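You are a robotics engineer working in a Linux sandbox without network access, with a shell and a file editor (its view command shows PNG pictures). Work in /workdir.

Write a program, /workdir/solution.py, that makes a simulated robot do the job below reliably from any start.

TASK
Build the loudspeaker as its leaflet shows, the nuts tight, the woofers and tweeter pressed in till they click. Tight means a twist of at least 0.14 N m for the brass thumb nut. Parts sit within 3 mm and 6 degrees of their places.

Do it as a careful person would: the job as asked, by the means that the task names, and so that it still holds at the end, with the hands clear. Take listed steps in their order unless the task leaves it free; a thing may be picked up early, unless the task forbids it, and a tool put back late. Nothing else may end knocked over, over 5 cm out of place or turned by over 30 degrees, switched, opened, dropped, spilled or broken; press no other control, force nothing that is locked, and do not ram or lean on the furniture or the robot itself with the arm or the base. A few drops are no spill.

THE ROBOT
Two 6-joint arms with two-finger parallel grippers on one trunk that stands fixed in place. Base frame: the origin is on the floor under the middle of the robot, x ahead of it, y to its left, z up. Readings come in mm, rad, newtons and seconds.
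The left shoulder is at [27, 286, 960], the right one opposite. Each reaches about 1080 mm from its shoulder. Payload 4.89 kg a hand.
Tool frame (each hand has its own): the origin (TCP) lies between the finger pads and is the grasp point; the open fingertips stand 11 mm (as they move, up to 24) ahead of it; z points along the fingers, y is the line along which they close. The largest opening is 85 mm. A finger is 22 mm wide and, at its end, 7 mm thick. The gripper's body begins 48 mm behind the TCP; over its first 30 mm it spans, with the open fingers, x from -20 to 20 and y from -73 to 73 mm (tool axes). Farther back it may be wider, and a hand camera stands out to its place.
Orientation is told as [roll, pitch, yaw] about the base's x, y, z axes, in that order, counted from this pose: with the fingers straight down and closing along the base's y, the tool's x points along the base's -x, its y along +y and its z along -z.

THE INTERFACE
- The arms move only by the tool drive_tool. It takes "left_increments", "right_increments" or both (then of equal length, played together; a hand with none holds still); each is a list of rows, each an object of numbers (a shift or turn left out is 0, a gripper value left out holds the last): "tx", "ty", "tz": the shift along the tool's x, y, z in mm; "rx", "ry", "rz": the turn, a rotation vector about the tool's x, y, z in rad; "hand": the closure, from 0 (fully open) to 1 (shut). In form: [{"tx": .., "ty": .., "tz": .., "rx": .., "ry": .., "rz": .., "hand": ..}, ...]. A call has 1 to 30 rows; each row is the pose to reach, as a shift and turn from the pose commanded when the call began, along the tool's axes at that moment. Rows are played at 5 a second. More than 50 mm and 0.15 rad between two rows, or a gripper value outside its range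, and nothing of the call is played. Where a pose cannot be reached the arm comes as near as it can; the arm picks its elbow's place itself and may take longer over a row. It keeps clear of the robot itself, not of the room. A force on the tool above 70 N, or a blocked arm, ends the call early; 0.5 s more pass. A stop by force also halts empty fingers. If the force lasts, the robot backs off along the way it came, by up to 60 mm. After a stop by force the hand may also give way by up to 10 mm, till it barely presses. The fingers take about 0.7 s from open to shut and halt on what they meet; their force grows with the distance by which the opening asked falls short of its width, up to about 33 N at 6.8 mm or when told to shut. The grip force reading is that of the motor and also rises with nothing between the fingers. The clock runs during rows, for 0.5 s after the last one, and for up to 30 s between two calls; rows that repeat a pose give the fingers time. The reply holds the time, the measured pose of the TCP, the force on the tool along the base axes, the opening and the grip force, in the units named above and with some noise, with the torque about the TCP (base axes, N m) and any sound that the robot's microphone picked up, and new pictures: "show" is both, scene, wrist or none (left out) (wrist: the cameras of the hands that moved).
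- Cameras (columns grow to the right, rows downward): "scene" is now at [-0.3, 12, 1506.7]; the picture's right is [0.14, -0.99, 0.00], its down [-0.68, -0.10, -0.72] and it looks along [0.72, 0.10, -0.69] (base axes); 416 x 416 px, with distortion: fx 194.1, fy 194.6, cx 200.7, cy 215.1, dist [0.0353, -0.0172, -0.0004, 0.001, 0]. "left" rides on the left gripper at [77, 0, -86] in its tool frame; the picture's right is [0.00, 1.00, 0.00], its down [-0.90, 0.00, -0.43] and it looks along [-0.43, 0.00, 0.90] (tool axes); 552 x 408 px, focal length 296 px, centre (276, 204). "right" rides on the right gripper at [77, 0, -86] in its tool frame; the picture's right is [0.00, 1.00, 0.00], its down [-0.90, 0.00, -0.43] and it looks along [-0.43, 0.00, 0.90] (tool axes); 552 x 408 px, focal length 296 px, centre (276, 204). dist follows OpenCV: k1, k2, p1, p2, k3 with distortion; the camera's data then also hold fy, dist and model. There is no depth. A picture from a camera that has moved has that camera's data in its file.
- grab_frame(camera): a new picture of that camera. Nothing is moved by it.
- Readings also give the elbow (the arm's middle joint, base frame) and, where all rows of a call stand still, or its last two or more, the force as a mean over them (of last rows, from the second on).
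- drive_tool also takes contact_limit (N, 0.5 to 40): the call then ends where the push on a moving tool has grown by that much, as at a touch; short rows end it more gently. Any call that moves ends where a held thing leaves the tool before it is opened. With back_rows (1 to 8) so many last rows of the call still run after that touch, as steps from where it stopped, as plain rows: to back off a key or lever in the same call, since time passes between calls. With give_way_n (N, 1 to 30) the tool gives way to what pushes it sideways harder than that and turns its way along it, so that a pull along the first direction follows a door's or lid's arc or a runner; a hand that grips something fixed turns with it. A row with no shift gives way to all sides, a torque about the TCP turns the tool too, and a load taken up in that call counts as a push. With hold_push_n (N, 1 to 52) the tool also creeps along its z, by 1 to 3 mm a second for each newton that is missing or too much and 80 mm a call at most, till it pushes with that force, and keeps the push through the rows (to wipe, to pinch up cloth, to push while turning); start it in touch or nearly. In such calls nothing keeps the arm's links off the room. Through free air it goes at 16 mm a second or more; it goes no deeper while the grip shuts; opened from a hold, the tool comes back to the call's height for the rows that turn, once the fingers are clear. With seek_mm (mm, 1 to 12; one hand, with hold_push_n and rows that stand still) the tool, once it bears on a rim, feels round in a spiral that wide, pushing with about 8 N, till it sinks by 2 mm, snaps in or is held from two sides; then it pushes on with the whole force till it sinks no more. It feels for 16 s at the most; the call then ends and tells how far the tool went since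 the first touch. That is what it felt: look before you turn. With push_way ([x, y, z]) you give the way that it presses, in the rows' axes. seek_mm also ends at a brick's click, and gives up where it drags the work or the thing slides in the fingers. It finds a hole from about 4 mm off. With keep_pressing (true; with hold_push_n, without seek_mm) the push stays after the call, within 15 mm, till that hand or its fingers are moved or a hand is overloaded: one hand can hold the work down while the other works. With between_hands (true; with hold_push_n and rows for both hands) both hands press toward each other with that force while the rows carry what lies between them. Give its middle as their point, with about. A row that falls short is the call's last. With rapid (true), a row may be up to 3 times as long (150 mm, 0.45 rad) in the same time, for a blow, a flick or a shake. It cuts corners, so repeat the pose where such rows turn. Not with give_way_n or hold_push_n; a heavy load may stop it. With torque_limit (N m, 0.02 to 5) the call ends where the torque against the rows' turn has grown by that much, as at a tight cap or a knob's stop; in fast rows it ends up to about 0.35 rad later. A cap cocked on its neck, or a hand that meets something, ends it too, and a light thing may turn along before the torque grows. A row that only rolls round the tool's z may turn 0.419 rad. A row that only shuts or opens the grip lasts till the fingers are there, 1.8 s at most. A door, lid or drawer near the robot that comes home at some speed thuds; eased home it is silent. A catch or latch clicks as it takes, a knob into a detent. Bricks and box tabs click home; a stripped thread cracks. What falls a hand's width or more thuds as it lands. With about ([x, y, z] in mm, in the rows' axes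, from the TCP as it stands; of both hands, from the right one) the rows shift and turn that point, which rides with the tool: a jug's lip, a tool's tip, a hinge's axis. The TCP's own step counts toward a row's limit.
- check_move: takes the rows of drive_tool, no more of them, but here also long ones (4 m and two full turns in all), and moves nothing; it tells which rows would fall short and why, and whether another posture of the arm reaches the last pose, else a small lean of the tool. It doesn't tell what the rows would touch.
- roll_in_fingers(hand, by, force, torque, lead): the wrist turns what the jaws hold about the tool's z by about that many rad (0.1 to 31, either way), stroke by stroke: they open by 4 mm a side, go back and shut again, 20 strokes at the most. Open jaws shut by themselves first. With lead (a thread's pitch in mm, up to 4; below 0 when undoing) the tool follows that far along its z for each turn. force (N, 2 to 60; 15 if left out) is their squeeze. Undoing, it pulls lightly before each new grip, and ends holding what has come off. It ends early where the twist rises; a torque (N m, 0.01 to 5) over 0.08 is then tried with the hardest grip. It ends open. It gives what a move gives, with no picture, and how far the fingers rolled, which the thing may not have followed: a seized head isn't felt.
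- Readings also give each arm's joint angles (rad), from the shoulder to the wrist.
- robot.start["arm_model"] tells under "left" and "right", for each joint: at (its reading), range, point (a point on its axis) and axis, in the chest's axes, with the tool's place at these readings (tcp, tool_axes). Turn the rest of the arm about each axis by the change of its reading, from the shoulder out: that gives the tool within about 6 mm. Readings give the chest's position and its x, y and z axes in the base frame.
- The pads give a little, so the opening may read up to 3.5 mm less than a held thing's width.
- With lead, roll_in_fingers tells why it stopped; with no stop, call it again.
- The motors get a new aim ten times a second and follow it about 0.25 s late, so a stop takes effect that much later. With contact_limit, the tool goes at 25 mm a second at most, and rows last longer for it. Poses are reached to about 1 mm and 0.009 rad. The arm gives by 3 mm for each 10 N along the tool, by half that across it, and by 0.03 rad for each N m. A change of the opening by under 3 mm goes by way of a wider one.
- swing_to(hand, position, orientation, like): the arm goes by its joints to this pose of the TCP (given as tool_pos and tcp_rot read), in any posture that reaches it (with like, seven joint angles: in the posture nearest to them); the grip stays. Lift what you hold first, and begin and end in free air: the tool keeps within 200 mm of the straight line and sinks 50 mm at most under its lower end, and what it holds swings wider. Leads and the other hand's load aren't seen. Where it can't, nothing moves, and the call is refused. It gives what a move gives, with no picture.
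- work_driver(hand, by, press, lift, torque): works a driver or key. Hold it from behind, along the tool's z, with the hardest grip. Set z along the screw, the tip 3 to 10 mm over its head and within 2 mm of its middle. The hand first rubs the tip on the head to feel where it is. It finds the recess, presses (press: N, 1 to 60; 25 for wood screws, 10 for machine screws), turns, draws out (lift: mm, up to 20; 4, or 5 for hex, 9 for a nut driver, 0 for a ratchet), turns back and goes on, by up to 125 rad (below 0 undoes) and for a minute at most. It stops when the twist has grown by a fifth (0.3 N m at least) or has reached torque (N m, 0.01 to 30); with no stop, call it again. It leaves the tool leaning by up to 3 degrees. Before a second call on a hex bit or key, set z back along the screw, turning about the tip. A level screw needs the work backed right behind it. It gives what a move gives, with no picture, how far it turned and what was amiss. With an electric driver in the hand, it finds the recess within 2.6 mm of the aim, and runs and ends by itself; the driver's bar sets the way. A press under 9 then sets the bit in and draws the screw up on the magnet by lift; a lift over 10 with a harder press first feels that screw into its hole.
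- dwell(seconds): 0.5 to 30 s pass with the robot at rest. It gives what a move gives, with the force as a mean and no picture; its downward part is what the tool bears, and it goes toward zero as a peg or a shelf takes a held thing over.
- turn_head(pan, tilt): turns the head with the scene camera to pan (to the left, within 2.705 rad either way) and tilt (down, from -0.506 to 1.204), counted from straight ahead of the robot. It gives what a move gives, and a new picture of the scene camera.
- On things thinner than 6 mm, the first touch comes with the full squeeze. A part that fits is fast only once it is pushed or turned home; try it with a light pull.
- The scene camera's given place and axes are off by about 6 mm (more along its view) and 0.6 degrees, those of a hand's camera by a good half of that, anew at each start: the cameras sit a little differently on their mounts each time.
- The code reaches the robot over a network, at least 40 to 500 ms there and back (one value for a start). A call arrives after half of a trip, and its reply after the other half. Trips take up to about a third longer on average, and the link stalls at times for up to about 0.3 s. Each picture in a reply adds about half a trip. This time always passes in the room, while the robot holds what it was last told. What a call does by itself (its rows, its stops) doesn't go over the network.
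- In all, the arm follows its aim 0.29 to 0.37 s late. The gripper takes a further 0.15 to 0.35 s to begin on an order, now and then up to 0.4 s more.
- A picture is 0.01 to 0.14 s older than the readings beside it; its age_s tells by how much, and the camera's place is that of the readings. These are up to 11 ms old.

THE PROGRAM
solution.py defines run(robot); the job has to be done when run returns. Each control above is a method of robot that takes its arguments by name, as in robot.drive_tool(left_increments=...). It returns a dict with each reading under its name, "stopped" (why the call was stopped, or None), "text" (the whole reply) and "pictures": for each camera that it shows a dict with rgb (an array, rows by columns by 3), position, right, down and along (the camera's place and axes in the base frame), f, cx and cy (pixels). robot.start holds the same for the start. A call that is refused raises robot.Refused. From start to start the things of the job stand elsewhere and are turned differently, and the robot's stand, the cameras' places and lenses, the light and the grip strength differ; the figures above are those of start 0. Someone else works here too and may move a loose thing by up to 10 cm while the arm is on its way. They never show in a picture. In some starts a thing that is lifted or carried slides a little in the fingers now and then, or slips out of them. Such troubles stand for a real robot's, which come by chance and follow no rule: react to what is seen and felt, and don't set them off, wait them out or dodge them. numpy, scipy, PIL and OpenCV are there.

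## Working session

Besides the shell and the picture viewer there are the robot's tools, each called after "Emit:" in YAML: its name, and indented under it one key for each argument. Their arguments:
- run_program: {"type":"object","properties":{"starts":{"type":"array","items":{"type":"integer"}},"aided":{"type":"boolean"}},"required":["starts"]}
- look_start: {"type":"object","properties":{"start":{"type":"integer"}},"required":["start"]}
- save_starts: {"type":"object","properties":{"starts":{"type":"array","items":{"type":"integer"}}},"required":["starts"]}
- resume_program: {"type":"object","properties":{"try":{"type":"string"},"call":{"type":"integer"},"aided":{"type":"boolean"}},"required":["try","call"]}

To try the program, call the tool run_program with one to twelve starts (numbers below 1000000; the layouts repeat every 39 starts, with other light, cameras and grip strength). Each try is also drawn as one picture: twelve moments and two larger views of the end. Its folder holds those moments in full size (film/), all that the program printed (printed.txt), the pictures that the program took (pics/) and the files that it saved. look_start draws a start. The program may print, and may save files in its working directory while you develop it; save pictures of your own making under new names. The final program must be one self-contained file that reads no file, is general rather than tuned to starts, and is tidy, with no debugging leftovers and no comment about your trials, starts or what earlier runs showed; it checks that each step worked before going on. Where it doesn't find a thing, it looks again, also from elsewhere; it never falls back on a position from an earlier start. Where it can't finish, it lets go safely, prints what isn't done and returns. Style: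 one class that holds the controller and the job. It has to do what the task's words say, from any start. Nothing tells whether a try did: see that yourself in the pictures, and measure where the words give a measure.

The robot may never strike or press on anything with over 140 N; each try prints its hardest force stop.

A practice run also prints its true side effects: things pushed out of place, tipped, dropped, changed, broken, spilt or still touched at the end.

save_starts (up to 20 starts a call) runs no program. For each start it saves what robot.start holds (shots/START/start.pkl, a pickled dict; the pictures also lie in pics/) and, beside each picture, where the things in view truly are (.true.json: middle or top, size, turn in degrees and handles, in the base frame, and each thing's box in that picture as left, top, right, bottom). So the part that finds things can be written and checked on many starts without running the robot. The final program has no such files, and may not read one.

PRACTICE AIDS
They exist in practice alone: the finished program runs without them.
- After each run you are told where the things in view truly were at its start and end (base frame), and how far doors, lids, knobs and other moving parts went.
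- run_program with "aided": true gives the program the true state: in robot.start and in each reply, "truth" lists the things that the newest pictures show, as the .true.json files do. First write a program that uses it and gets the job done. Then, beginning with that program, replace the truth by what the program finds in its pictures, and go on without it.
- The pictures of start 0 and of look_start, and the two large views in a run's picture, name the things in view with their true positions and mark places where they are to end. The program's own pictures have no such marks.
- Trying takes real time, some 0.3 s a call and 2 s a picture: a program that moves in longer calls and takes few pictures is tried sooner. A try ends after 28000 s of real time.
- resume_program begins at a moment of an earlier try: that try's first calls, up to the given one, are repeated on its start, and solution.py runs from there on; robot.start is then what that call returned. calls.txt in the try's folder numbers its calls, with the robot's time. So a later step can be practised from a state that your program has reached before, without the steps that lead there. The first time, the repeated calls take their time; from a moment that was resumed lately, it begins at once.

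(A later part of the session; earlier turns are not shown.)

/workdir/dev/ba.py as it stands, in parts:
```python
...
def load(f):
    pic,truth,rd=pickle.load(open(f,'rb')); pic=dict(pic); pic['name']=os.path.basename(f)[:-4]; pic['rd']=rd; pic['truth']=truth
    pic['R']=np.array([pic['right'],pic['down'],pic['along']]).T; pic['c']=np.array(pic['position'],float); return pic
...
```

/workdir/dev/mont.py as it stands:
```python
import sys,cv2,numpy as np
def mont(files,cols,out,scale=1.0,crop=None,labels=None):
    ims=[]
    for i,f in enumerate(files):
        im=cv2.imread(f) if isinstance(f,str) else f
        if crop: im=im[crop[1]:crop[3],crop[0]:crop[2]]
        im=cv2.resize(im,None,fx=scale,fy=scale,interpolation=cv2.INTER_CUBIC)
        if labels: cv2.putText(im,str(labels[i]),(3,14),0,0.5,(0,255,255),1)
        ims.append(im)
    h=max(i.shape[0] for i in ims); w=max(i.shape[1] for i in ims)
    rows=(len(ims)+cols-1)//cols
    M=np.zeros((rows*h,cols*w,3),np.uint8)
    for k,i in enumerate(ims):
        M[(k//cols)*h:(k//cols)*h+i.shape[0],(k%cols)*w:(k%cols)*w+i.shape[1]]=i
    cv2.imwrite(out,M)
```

```bash
cd /workdir; cat dev/tab.py; python dev/tab.py | head -80; cat dev/ba.py; cat dev/rect.py
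```

```text
import json,sys,glob
for s in range(39):
    T={}
    for c in ['scene','left','right']:
        try: d=json.load(open(f'shots/{s}/pics/000_{c}.true.json'))
        except: continue
        for t in d['things']:
            T[(t['name'],tuple(t['centre']))]=t
    print('==',s, end=' ')
    for k in sorted(T):
        t=T[k]
        n=''.join(w[:3] for w in t['name'].split())
        print(f"{n}({t['centre'][0]:.0f},{t['centre'][1]:.0f},{t['centre'][2]:.0f} y{t['yaw']:.0f}"+(f" T{t['tilt']}" if t['tilt'] else '')+")",end=' ')
    print()
== 0 brathunut(752,102,746 y170) brathunut(819,9,746 y-73) brathunut(942,-290,754 y45) brathunut(1071,-162,746 y26) cabbra(725,406,778 y-5) cabbra(738,545,778 y-5) croboa(922,-375,752 y92) dampad(787,352,758 y-106) dampad(804,504,758 y106) frobaf(930,457,764 y-95) specab(924,128,788 y-82) twe(788,-376,753 y-111) woo(697,-54,763 y-97 T18) woo(869,-229,766 y84) 
== 1 brathunut(635,-239,746 y-138) brathunut(641,30,746 y63) brathunut(755,-8,746 y63) brathunut(890,-84,751 y170 T90) cabbra(682,305,778 y-1) cabbra(684,445,778 y-1) croboa(952,-176,760 y74) dampad(752,275,758 y127) dampad(762,434,758 y-91) frobaf(883,373,764 y-91) specab(868,73,788 y-91) speparboa(828,-234,744 y-93) twe(862,-367,761 y54) woo(685,-326,766 y98) woo(751,107,758 y-69) 
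== 2 brathunut(817,-239,754 y-78) brathunut(863,-207,754 y-25) brathunut(869,-100,754 y88) brathunut(914,-261,754 y92) cabbra(631,472,778 y1) cabbra(633,332,778 y1) croboa(698,81,752 y-159) dampad(654,177,750 y15) dampad(692,493,758 y-48) frobaf(832,406,764 y-89) specab(864,70,788 y95) spepanboa(762,404,750 y-89) speparboa(776,-236,744 y-88) twe(655,-356,761 y137) woo(625,-93,763 y-92 T17) woo(793,-166,766 y118) 
== 3 brathunut(559,318,746 y-173) brathunut(721,295,754 y75) brathunut(779,159,754 y70) brathunut(951,504,746 y-169) cabbra(262,718,778 y40) cabbra(352,611,778 y40) croboa(795,387,760 y-54) dampad(234,811,754 y-49 T9) dampad(443,643,758 y-18) frobaf(461,792,764 y-50) specab(654,544,788 y-88) spepanboa(407,748,750 y-50) twe(893,73,753 y146) woo(855,482,766 y1) woo(938,241,766 y169) 
== 4 brathunut(653,-205,749 y-103 T44) brathunut(847,-130,754 y-58) brathunut(925,-399,746 y-88) cabbra(689,458,778 y6) cabbra(703,318,778 y6) croboa(939,-165,760 y-54) dampad(744,462,758 y-78) dampad(992,432,755 y-2 T11) frobaf(895,408,764 y-84) specab(866,67,788 y-88) spepanboa(826,401,750 y-84) speparboa(816,-222,744 y-88) twe(713,-409,753 y-108) woo(680,-92,766 y132) woo(693,155,758 y-99) 
== 5 brathunut(660,-231,754 y31) brathunut(855,-323,754 y14) cabbra(690,421,778 y5) cabbra(703,282,778 y5) croboa(737,-501,752 y95) dampad(711,37,750 y61) dampad(750,377,758 y56) frobaf(895,370,764 y-85) specab(874,27,788 y-99) speparboa(806,-286,744 y-89) twe(823,-414,761 y-69) woo(691,-76,758 y22) woo(778,-286,766 y-163) 
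== 6 brathunut(712,-213,754 y-68) brathunut(737,-123,746 y113) brathunut(869,-287,754 y-133) brathunut(965,-373,754 y-48) cabbra(692,220,778 y-2) cabbra(695,360,778 y-2) croboa(966,47,752 y-165) dampad(687,125,754 y26 T7) dampad(763,293,758 y-153) frobaf(893,285,764 y-92) specab(786,-10,788 y-172) spepanboa(823,287,750 y-92) twe(878,-411,761 y-73) woo(786,-259,766 y-111) woo(919,-197,766 y94) 
== 7 brathunut(656,-294,754 y-148) brathunut(660,51,746 y111) brathunut(716,-174,754 y-111) brathunut(717,-49,750 y172 T50) cabbra(626,507,778 y2) cabbra(632,367,778 y2) croboa(681,-357,756 y-101 T11) dampad(659,150,750 y-125) dampad(669,606,754 y-11 T8) frobaf(829,445,764 y-88) specab(780,126,788 y-94) speparboa(783,-189,744 y-88) twe(894,-254,761 y180) woo(801,-237,766 y161) woo(905,-151,766 y-164) 
== 8 brathunut(675,-181,754 y-145) brathunut(736,-158,754 y13) brathunut(803,-307,754 y25) brathunut(818,-76,751 y-3 T90) cabbra(647,325,778 y0) cabbra(647,465,778 y0) croboa(803,-174,760 y69) dampad(703,261,758 y97) dampad(705,475,758 y77) frobaf(847,395,764 y-90) specab(808,86,788 y-91) spepanboa(777,395,750 y-90) speparboa(766,-223,744 y-90) twe(707,-268,761 y-64) woo(591,-327,762 y-177 T14) woo(675,44,758 y146) 
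== 9 brathunut(596,-346,746 y-166) brathunut(676,-130,750 y93 T45) brathunut(728,20,746 y-113) brathunut(733,-29,746 y-32) cabbra(647,419,778 y2) cabbra(650,279,778 y2) croboa(837,-349,760 y-83) dampad(662,-25,750 y-26) dampad(709,337,758 y-176) frobaf(848,354,764 y-88) specab(846,24,788 y82) speparboa(766,-273,744 y-90) twe(674,-394,761 y68) woo(706,89,758 y140) woo(768,-171,766 y31) 
== 10 brathunut(709,-69,746 y-137) brathunut(722,60,746 y-85) brathunut(746,-133,746 y122) brathunut(799,-395,754 y31) cabbra(751,243,778 y-1) cabbra(754,383,778 y-1) croboa(894,-333,760 y-116) dampad(820,271,758 y-109) dampad(833,456,756 y-47 T10) frobaf(953,309,764 y-91) specab(898,11,788 y30) spepanboa(883,311,750 y-91) speparboa(868,-305,744 y-88) twe(922,-459,753 y-143) woo(744,-319,766 y126) woo(917,-189,766 y41) 
== 11 brathunut(697,-449,746 y72) brathunut(763,-165,754 y-180) brathunut(872,-303,754 y-130) brathunut(1024,-75,746 y102) cabbra(745,388,778 y3) cabbra(752,248,778 y3) croboa(988,-230,760 y76) dampad(802,332,758 y-171) dampad(803,453,758 y-131) frobaf(949,329,764 y-87) specab(904,93,788 y-173) spepanboa(879,325,750 y-87) twe(930,-364,761 y-102) woo(725,-44,758 y-19) woo(767,-442,758 y159) 
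== 12 brathunut(670,-269,754 y-48) brathunut(701,-181,750 y-147 T50) brathunut(833,-350,754 y-82) brathunut(841,-533,746 y17) cabbra(693,230,778 y-3) cabbra(700,370,778 y-3) croboa(691,-47,752 y124) dampad(771,213,758 y-115) dampad(788,388,758 y57) frobaf(896,291,764 y-93) specab(898,-26,788 y102) speparboa(816,-323,744 y-90) twe(691,-422,761 y142) woo(724,65,758 y123) woo(885,-262,766 y115) 
== 13 brathunut(658,-213,754 y-152) brathunut(684,-305,754 y122) brathunut(865,-276,754 y-48) cabbra(632,295,778 y0) cabbra(633,435,778 y0) croboa(652,46,752 y126) dampad(685,218,756 y-176 T11) dampad(708,525,755 y151 T7) frobaf(833,364,764 y-90) specab(807,78,788 y81) spepanboa(763,365,750 y-90) speparboa(766,-223,744 y-90) twe(766,-411,753 y-80) woo(636,-417,758 y139) woo(766,-309,766 y-51) 
== 14 brathunut(655,-275,754 y142) brathunut(701,-320,754 y85) brathunut(783,-227,754 y-94) brathunut(921,-416,754 y52) cabbra(695,221,778 y-2) cabbra(701,361,778 y-2) croboa(866,-241,760 y-48) dampad(706,32,750 y-43) dampad(757,279,758 y78) frobaf(898,283,764 y-92) specab(828,-36,788 y-87) spepanboa(828,286,750 y-92) speparboa(811,-332,744 y-86) twe(948,-102,753 y9) woo(636,-345,762 y174 T14) woo(733,-468,766 y117) 
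== 15 brathunut(799,-323,754 y174) brathunut(829,-151,754 y116) brathunut(878,-265,754 y168) brathunut(958,-109,754 y166) cabbra(673,420,778 y0) cabbra(674,280,778 y0) croboa(943,-190,760 y7) dampad(690,148,750 y-79) dampad(764,497,756 y134 T9) frobaf(873,351,764 y-90) specab(834,12,788 y-11) spepanboa(803,351,750 y-90) speparboa(828,-226,744 y-91) twe(834,-447,753 y-56) woo(712,-198,766 y86) woo(813,-247,766 y-168) 
== 16 brathunut(619,-313,754 y-24) brathunut(703,-134,746 y-131) brathunut(706,66,746 y-81) brathunut(809,-360,754 y24) cabbra(649,218,778 y-3) cabbra(656,358,778 y-3) dampad(672,-27,750 y98) dampad(704,330,758 y-169) frobaf(852,278,764 y-93) specab(801,-27,788 y-91) spepanboa(782,281,750 y-93) speparboa(766,-323,744 y-90) twe(653,-488,757 y114 T66) woo(714,-216,766 y73) woo(907,-342,766 y-164) 
== 17 brathunut(651,-169,754 y-46) brathunut(667,164,746 y24) brathunut(677,-223,754 y41) brathunut(832,-307,754 y97) cabbra(658,500,778 y1) cabbra(661,360,778 y1) croboa(928,-203,760 y-113) dampad(717,366,758 y15) dampad(750,557,758 y-28) frobaf(860,434,764 y-89) specab(827,122,788 y-82) spepanboa(790,432,750 y-89) speparboa(791,-186,744 y-89) twe(948,22,753 y13) woo(770,-337,763 y100 T16) woo(807,-156,766 y46) 
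== 18 brathunut(692,-371,751 y179 T90) brathunut(729,-271,754 y-9) brathunut(843,-257,754 y43) brathunut(918,-407,746 y-31) cabbra(680,471,778 y3) cabbra(686,331,778 y3) croboa(934,-207,760 y-24) dampad(721,111,750 y-143) dampad(763,436,758 y125) frobaf(882,410,764 y-87) specab(879,69,788 y-96) spepanboa(813,407,750 y-87) speparboa(816,-223,744 y-90) twe(750,-55,753 y7) woo(680,-13,758 y174) woo(853,-121,766 y80) 
== 19 brathunut(664,25,746 y-59) brathunut(729,-227,754 y134) brathunut(855,-124,754 y159) brathunut(867,-181,754 y112) cabbra(660,465,778 y2) cabbra(666,325,778 y2) croboa(901,-314,760 y-142) dampad(699,168,750 y-149) dampad(762,382,758 y20) frobaf(863,404,764 y-88) specab(838,83,788 y-92) spepanboa(793,401,750 y-88) speparboa(816,-223,744 y-90) twe(722,-35,753 y147) woo(871,-418,758 y167) woo(965,-183,766 y-8) 
== 20 brathunut(611,13,746 y55) brathunut(663,-269,754 y-70) brathunut(816,-416,750 y120 T52) cabbra(632,394,778 y2) cabbra(636,254,778 y2) croboa(679,-46,752 y-15) dampad(626,107,750 y174) dampad(711,354,758 y-112) frobaf(834,330,764 y-88) specab(843,18,788 y70) spepanboa(764,328,750 y-88) speparboa(766,-273,744 y-90) twe(838,-348,761 y-13) woo(737,-247,766 y1) woo(819,-175,766 y-162) 
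== 21 brathunut(679,-507,746 y99) brathunut(745,-213,754 y-104) brathunut(793,-191,754 y-163) brathunut(908,-222,754 y141) cabbra(620,410,778 y2) cabbra(626,271,778 y2) croboa(816,-290,760 y46) dampad(644,505,754 y-179 T8) dampad(680,283,758 y116) frobaf(822,349,764 y-88) specab(723,41,788 y-41) spepanboa(753,346,750 y-88) speparboa(758,-273,744 y-91) twe(630,-188,761 y95) woo(692,-347,766 y-51) woo(889,-481,758 y-38) 
== 22 brathunut(895,-330,754 y-21) brathunut(960,-293,754 y48) brathunut(1029,-215,750 y57 T46) cabbra(753,403,778 y1) cabbra(757,263,778 y1) croboa(902,-204,760 y101) dampad(819,449,758 y-34) dampad(835,275,758 y-89) frobaf(955,338,764 y-89) specab(847,29,788 y-107) speparboa(866,-273,744 y-90) twe(758,-270,761 y130) woo(784,-351,766 y90) woo(861,-475,758 y-127) 
== 23 brathunut(688,0,746 y-12) brathunut(711,-204,754 y171) brathunut(752,-18,746 y20) brathunut(758,-276,754 y-58) cabbra(625,245,778 y-6) cabbra(640,384,778 y-6) croboa(830,-389,760 y23) dampad(658,71,750 y-136) dampad(673,267,758 y-2) frobaf(832,294,764 y-96) specab(847,-26,788 y89) spepanboa(762,301,750 y-96) speparboa(766,-323,744 y-90) twe(669,-401,761 y47) woo(660,-64,758 y97) woo(863,-235,766 y13) 
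== 24 brathunut(754,121,746 y-10) brathunut(883,-218,754 y-50) brathunut(914,-157,754 y-51) brathunut(1031,-5,746 y-107) cabbra(741,371,778 y-2) cabbra(746,511,778 y-2) croboa(775,21,752 y-4) dampad(737,235,750 y-31) dampad(807,415,758 y-80) frobaf(943,433,764 y-92) specab(936,126,788 y-85) spepanboa(873,436,750 y-92) twe(714,-143,761 y163) woo(819,-310,766 y-14) woo(956,-231,766 y20) 
== 25 brathunut(661,-245,754 y-75) brathunut(712,-212,754 y-169) brathunut(812,-236,754 y44) brathunut(847,-60,746 y122) cabbra(638,329,778 y-3) cabbra(646,468,778 y-3) croboa(872,-165,760 y16) dampad(717,507,758 y144) dampad(945,347,755 y-72 T8) frobaf(842,387,764 y-93) specab(756,95,788 y40) spepanboa(772,391,750 y-93) speparboa(766,-223,744 y-90) twe(748,-357,761 y167) woo(653,-411,758 y-172) woo(818,-345,766 y9) 
== 26 brathunut(587,-245,746 y-56) brathunut(807,-72,754 y-67) brathunut(852,-163,754 y178) brathunut(880,-244,754 y-13) cabbra(631,492,778 y2) cabbra(636,352,778 y2) croboa(926,-176,759 y-171 T16) dampad(643,126,750 y122) dampad(655,261,755 y-11 T8) frobaf(833,428,764 y-88) specab(821,119,788 y-99) spepanboa(763,426,750 y-88) speparboa(766,-173,744 y-90) twe(765,-287,761 y-123) woo(632,-158,766 y47) woo(790,-135,766 y178) 
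== 27 brathunut(662,72,746 y96) brathunut(784,-449,746 y131) brathunut(853,-380,754 y12) brathunut(921,-208,754 y1) cabbra(650,279,778 y-2) cabbra(654,419,778 y-2) croboa(726,-273,760 y-176) dampad(666,-71,750 y-154) dampad(735,318,758 y-117) frobaf(852,343,764 y-92) specab(799,7,788 y-87) spepanboa(782,345,750 y-92) speparboa(766,-273,744 y-90) twe(769,-360,761 y-139) woo(637,-285,766 y132) woo(859,-315,766 y21) 
== 28 brathunut(673,-231,754 y92) brathunut(701,-48,746 y14) brathunut(950,-170,754 y78) brathunut(982,-143,754 y81) cabbra(682,408,778 y7) cabbra(701,270,778 y7) croboa(965,-9,752 y-2) dampad(765,451,758 y45) dampad(772,261,758 y40) frobaf(890,365,764 y-83) specab(792,82,788 y-5) spepanboa(820,356,750 y-83) speparboa(820,-243,744 y-96) twe(658,-395,753 y-161) woo(795,-412,758 y143) woo(816,-285,766 y-139) 
== 29 brathunut(617,-96,746 y-120) brathunut(622,-445,754 y-161) brathunut(633,51,746 y38) brathunut(725,-335,754 y-174) cabbra(632,351,778 y4) cabbra(643,212,778 y4) croboa(819,-508,752 y-47) dampad(709,307,758 y-166) dampad(729,177,758 y54) frobaf(837,297,764 y-86) specab(802,-22,788 y-3) spepanboa(767,291,750 y-86) speparboa(762,-318,744 y-89) twe(900,-300,761 y-23) woo(739,-270,766 y-65) woo(868,-380,766 y-121) 
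== 30 brathunut(626,-317,751 y-174 T90) brathunut(634,29,746 y82) brathunut(689,-224,754 y116) brathunut(777,-149,754 y-53) cabbra(636,347,778 y0) cabbra(636,487,778 y0) croboa(606,-133,758 y176 T15) dampad(694,608,750 y-92) dampad(895,227,750 y117) frobaf(836,417,764 y-90) specab(712,149,788 y175) spepanboa(766,417,750 y-90) speparboa(770,-166,744 y-89) twe(840,-349,753 y-77) woo(845,-227,766 y-92) woo(852,-55,766 y-119) 
== 31 brathunut(610,-9,746 y-126) brathunut(637,181,746 y88) brathunut(840,-280,754 y137) brathunut(943,-171,746 y-113) cabbra(622,455,778 y1) cabbra(626,315,778 y1) croboa(667,-187,760 y-16) dampad(703,493,758 y119) dampad(722,308,758 y0) frobaf(824,391,764 y-89) specab(789,80,788 y95) spepanboa(754,389,750 y-89) speparboa(754,-231,744 y-92) twe(760,-287,761 y153) woo(631,74,758 y-16) woo(641,-310,766 y-13) 
== 32 brathunut(587,-259,746 y-75) brathunut(686,125,746 y25) brathunut(706,-219,754 y-144) brathunut(775,-139,754 y-128) cabbra(610,247,778 y-1) cabbra(613,387,778 y-1) croboa(936,-283,758 y-111 T8) dampad(676,458,756 y-93 T14) dampad(678,304,758 y-126) frobaf(812,311,764 y-91) specab(796,22,788 y-90) spepanboa(742,313,750 y-91) speparboa(766,-273,744 y-90) twe(714,-272,761 y-84) woo(652,-67,758 y-39) woo(680,-502,758 y-85) 
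== 33 brathunut(599,-310,754 y-67) brathunut(704,-300,754 y161) brathunut(767,-285,754 y4) brathunut(860,-259,754 y-145) cabbra(624,312,778 y-7) cabbra(642,451,778 y-7) croboa(661,65,752 y89) dampad(669,145,750 y147) dampad(680,533,755 y172 T9) frobaf(831,356,764 y-97) specab(789,67,788 y-88) speparboa(754,-216,744 y-91) twe(896,-86,761 y-33) woo(788,-203,766 y-110) woo(791,-386,763 y116 T72) 
== 34 brathunut(631,-18,746 y-6) brathunut(730,-443,746 y-82) brathunut(994,-158,746 y-178) cabbra(691,318,778 y-5) cabbra(704,457,778 y-5) croboa(701,-12,752 y-19) dampad(684,147,750 y-60) dampad(780,284,758 y149) frobaf(897,370,764 y-95) specab(846,72,788 y-90) speparboa(829,-226,744 y-88) twe(839,-326,761 y95) woo(637,-160,763 y-151 T72) woo(909,-202,766 y-108) 
== 35 brathunut(610,-26,746 y22) brathunut(663,-332,754 y93) brathunut(680,-206,754 y107) brathunut(698,55,746 y147) cabbra(615,248,778 y-1) cabbra(618,388,778 y-1) croboa(619,-264,760 y100) dampad(670,156,755 y-162 T8) dampad(702,402,758 y157) frobaf(816,313,764 y-91) specab(813,26,788 y-89) spepanboa(746,315,750 y-91) speparboa(766,-273,744 y-90) twe(829,-144,761 y88) woo(650,-427,762 y-115 T14) woo(833,-380,766 y-163) 
== 36 brathunut(634,46,746 y-143) brathunut(690,-4,746 y38) brathunut(742,-330,754 y153) brathunut(798,-292,754 y153) cabbra(615,393,778 y4) cabbra(625,253,778 y4) croboa(913,9,752 y7) dampad(676,160,754 y-162 T8) dampad(686,488,755 y-39 T7) frobaf(820,338,764 y-86) specab(784,10,788 y-89) spepanboa(750,333,750 y-86) speparboa(775,-292,744 y-92) twe(909,-208,761 y-87) woo(596,-125,758 y-94) woo(879,-348,766 y-152) 
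== 37 brathunut(649,-9,746 y-44) brathunut(670,-71,746 y106) brathunut(802,-411,754 y-168) brathunut(901,-6,746 y-28) cabbra(627,269,778 y-5) cabbra(641,408,778 y-5) croboa(741,-204,760 y-5) dampad(679,223,758 y98) dampad(725,339,758 y-127) frobaf(833,320,764 y-95) specab(796,22,788 y-90) spepanboa(763,326,750 y-95) speparboa(746,-321,744 y-87) twe(874,-305,761 y166) woo(656,92,758 y20) woo(743,-515,758 y-11) 
== 38 brathunut(601,-87,748 y-25 T16) brathunut(604,-163,750 y-93 T52) brathunut(741,-396,746 y91) cabbra(640,393,778 y-5) cabbra(651,533,778 y-5) croboa(822,-187,760 y-94) dampad(658,155,750 y168) dampad(714,360,758 y83) frobaf(845,446,764 y-95) specab(808,113,788 y-91) speparboa(767,-186,744 y-89) twe(799,-284,761 y86) woo(667,-234,766 y159) woo(712,-78,766 y-40) 
import sys,glob,pickle,itertools,os
import numpy as np,cv2
from scipy.spatial.transform import Rotation as Rot
from scipy.optimize import least_squares
def load(f):
    pic,truth,rd=pickle.load(open(f,'rb')); pic=dict(pic); pic['name']=os.path.basename(f)[:-4]; pic['rd']=rd; pic['truth']=truth
    pic['R']=np.array([pic['right'],pic['down'],pic['along']]).T; pic['c']=np.array(pic['position'],float); return pic
def cam(p,x):
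    return p['c']+p['R']@x[:3], p['R']@Rot.from_rotvec(x[3:6]/1000).as_matrix(), p['f']*(1+(x[6]/1000 if len(x)>6 else 0))
def proj(p,x,P):
    c,R,f=cam(p,x); q=(np.asarray(P,float)-c)@R
    o=x[7] if len(x)>7 else 0
    return q[...,:2]/q[...,2:]*f+[p['cx']+o,p['cy']+o]
def ray(p,x,uv):
    c,R,f=cam(p,x); uv=np.asarray(uv,float); o=x[7] if len(x)>7 else 0
    d=np.concatenate([(uv-[p['cx']+o,p['cy']+o])/f,np.ones(uv.shape[:-1]+(1,))],-1)@R.T
    return c,d/np.linalg.norm(d,axis=-1,keepdims=True)
def epi(a,b,x,ua,ub):
    ca,da=ray(a,x,ua); cb,db=ray(b,x,ub); n=np.cross(da,db); nn=np.linalg.norm(n,axis=1)
    e=(n@(cb-ca))/nn
    ta=np.einsum('ij,ij->i',np.cross(cb-ca,db),n)/nn**2; tb=np.einsum('ij,ij->i',np.cross(cb-ca,da),n)/nn**2
    return e/np.hypot(ta,tb)*296, ca+da*ta[:,None],nn
def calib(pics):
    sift=cv2.SIFT_create(contrastThreshold=0.02,enable_precise_upscale=True)
    F=[]
    for p in pics:
        g=cv2.cvtColor(p['rgb'],cv2.COLOR_RGB2GRAY); m=np.full(g.shape,255,np.uint8); m[255:,:185]=0; m[255:,365:]=0; m[385:]=0
        k,d=sift.detectAndCompute(g,m); F.append((np.array([q.pt for q in k]),d))
    M=[]
    for i,j in itertools.combinations(range(len(pics)),2):
        if len(F[i][0])<5 or len(F[j][0])<5: continue
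        m=cv2.BFMatcher().knnMatch(F[i][1],F[j][1],k=2); m=[a for a,b in m if a.distance<0.7*b.distance]
        if not m: continue
        ua=F[i][0][[a.queryIdx for a in m]]; ub=F[j][0][[a.trainIdx for a in m]]
        e,P,nn=epi(pics[i],pics[j],np.zeros(6),ua,ub); ok=(abs(e)<12)&(P[:,2]>700)&(P[:,2]<1100)&(nn>0.08)
        if ok.sum(): M.append((i,j,ua[ok],ub[ok]))
    def res(x): return np.concatenate([epi(pics[i],pics[j],x,a,b)[0] for i,j,a,b in M]+[x[:6]/20])
    x=np.zeros(6)
    for sc in (3,1,.3): r=least_squares(res,x,loss='cauchy',f_scale=sc); x=r.x
    print(len(r.fun),x.round(2),np.median(abs(r.fun)),np.sqrt(np.diag(np.linalg.inv(r.jac.T@r.jac))).round(2)*.3)
    r=least_squares(res,np.r_[x,0,0],loss='cauchy',f_scale=.3); print('  with f,pp',r.x.round(2),np.median(abs(r.fun)))
    return x
if __name__=='__main__':
    d=sys.argv[1]; P=[load(f) for f in sorted(glob.glob(d+'/*.pkl'))]
    out={}
    for h in('left','right'):
        ps=[p for p in P if np.linalg.norm(p['c']-p['rd'][h+'_tool_pos'])<120]
        print(h,len(ps)); 
        if len(ps)>2: out[h]=calib(ps)
    pickle.dump(out,open(d+'/cal.pk','wb'))
import sys; sys.path.insert(0,'/workdir/dev')
from ba import *
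from mont import mont
def rect(p,x,o,ex,ey,xr,yr,s=4,grid=10):
    xs=np.arange(xr[0],xr[1],1/s); ys=np.arange(yr[1],yr[0],-1/s)
    P=np.array(o,float)+xs[None,:,None]*np.array(ex)+ys[:,None,None]*np.array(ey)
    uv=proj(p,x,P).astype(np.float32)
    im=cv2.remap(p['rgb'][...,::-1],uv[...,0],uv[...,1],cv2.INTER_CUBIC)
    im=(255*(im/255.)**0.7).astype(np.uint8)
    if grid:
        for gx in range(int(np.ceil(xr[0]/grid))*grid,int(xr[1]),grid):
            for gy in range(int(np.ceil(yr[0]/grid))*grid,int(yr[1]),grid):
                u,v=int((gx-xr[0])*s),int((yr[1]-gy)*s)
                cv2.drawMarker(im,(u,v),(255,255,0) if gx and gy else (0,0,255),cv2.MARKER_CROSS,5 if (gx%50 or gy%50) else 11,1)
    return im
def ax(yaw):
    a=np.radians(yaw); return np.array([np.cos(a),np.sin(a),0]),np.array([-np.sin(a),np.cos(a),0])
```

```bash
cd /workdir; cat > dev/data.py <<'E'
import pickle,numpy as np,glob
S=[39,40,42,43,45,49,55,65,69,72,73,77]
def get(s): return pickle.load(open(f'/workdir/runs/014_start{s}/data.pkl','rb'))
E
python - <<'E'
import sys; sys.path.insert(0,'dev')
from data import *; from mont import mont
for s in S:
    P=get(s); print(s,len(P),sum(p['tag']=='survey' for p in P))
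P=get(39)
mont([p['rgb'][...,::-1].copy() for p in P[:8]],3,'v/a.png',labels=[p['hand']+str(np.round(p['position'])) for p in P[:8]])
print(P[0]['truth'][:3]); print(P[0].keys())
E
```

```text
39 33 8
40 31 8
42 31 8
43 31 8
45 31 8
49 29 8
55 29 8
65 29 8
69 31 8
72 29 8
73 33 8
77 31 8
[{'name': 'speaker cabinet', 'centre': [925.0, 128.0, 788.0], 'size': [250.0, 110.0, 96.0], 'yaw': -82.0, 'tilt': 0, 'foot_top_z': [740.0, 836.0]}, {'name': 'cabinet brace', 'centre': [738.0, 545.0, 778.0], 'size': [6.0, 85.0, 60.0], 'yaw': -5.0, 'tilt': 0, 'foot_top_z': [748.0, 808.0]}, {'name': 'cabinet brace', 'centre': [725.0, 406.0, 778.0], 'size': [6.0, 85.0, 60.0], 'yaw': -5.0, 'tilt': 0, 'foot_top_z': [748.0, 808.0]}]
dict_keys(['position', 'right', 'down', 'along', 'f', 'cx', 'cy', 'age_s', 'rgb', 'tag', 'hand', 'truth', 'rd', 'pan'])
```

View /workdir/v/a.png

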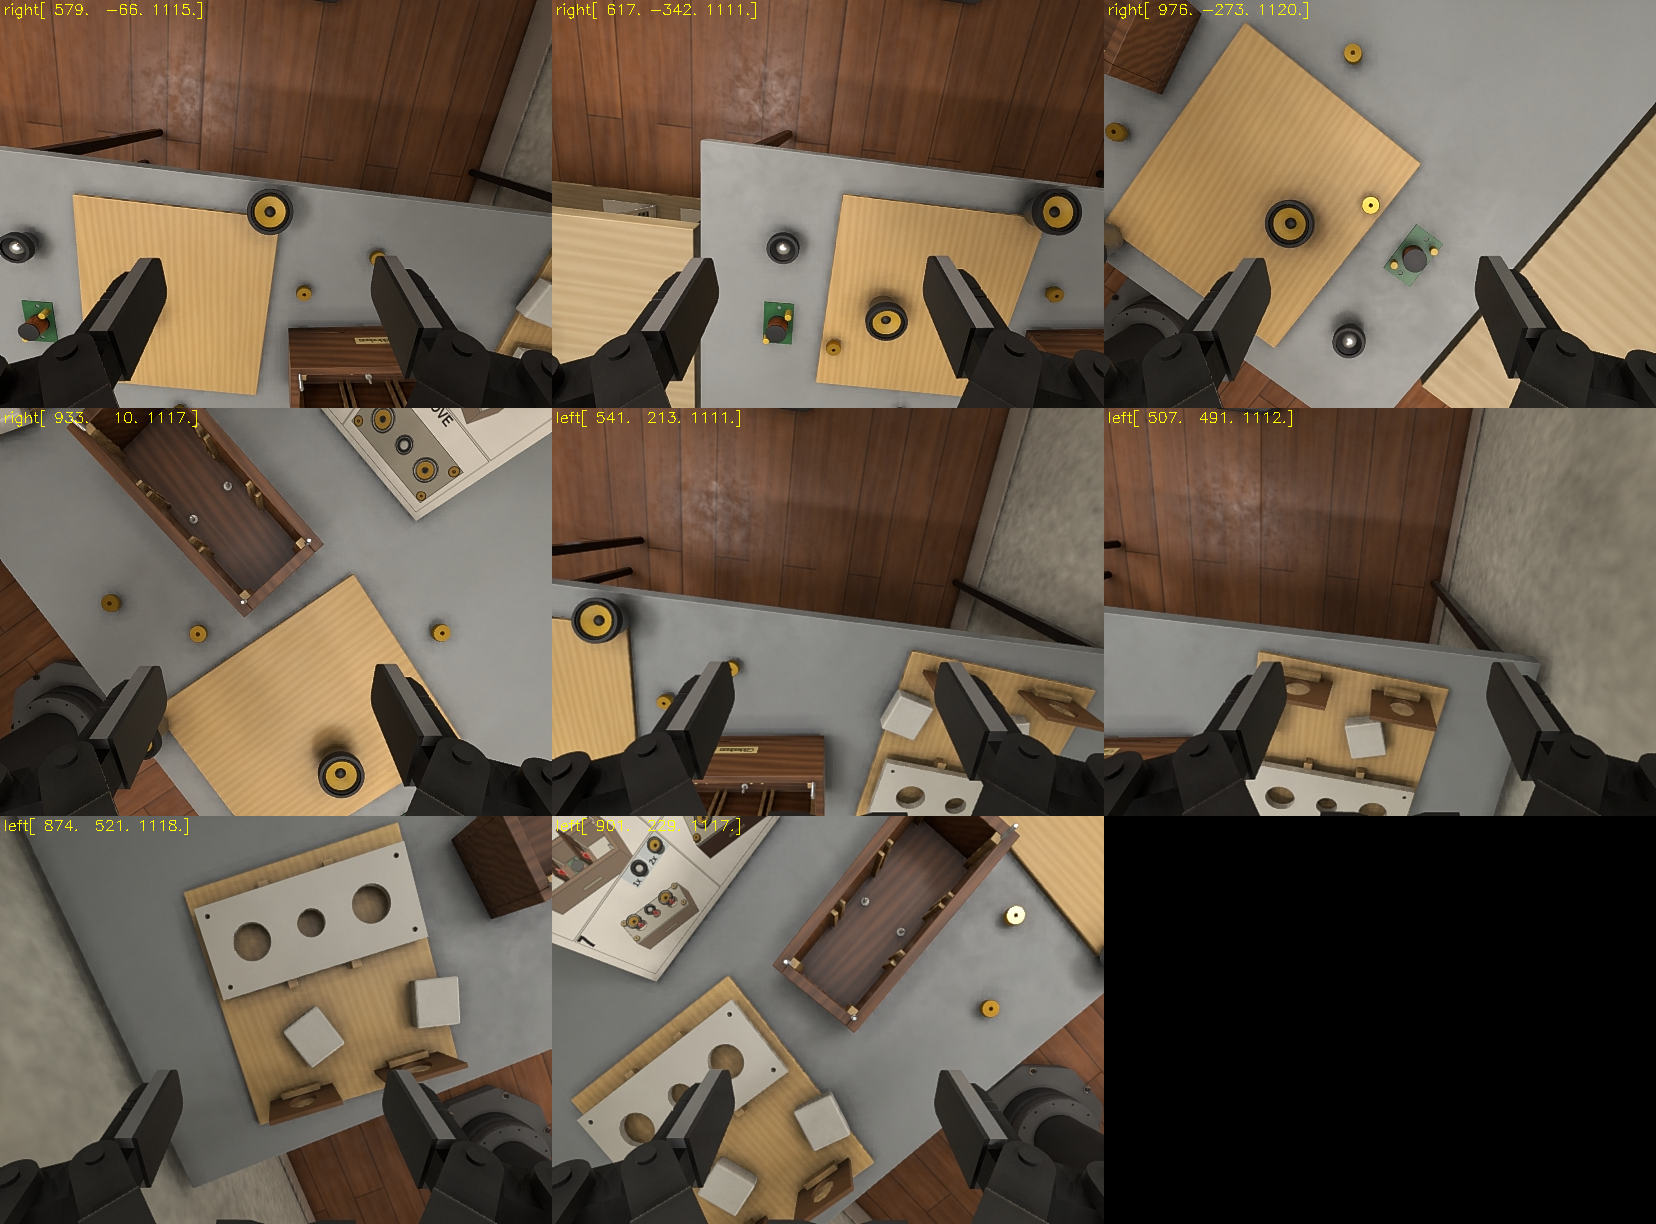

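```bash
cd /workdir; python - <<'E'
import sys; sys.path.insert(0,'dev')
from data import *; from mont import mont
ims=[];L=[]
for s in S:
    P=get(s)
    for k in (3,7): ims.append(P[k]['rgb'][:330,:,::-1].copy()); L.append(s)
mont(ims,4,'v/a.png',scale=0.8,labels=L)
E
```

```text
(no output)
```

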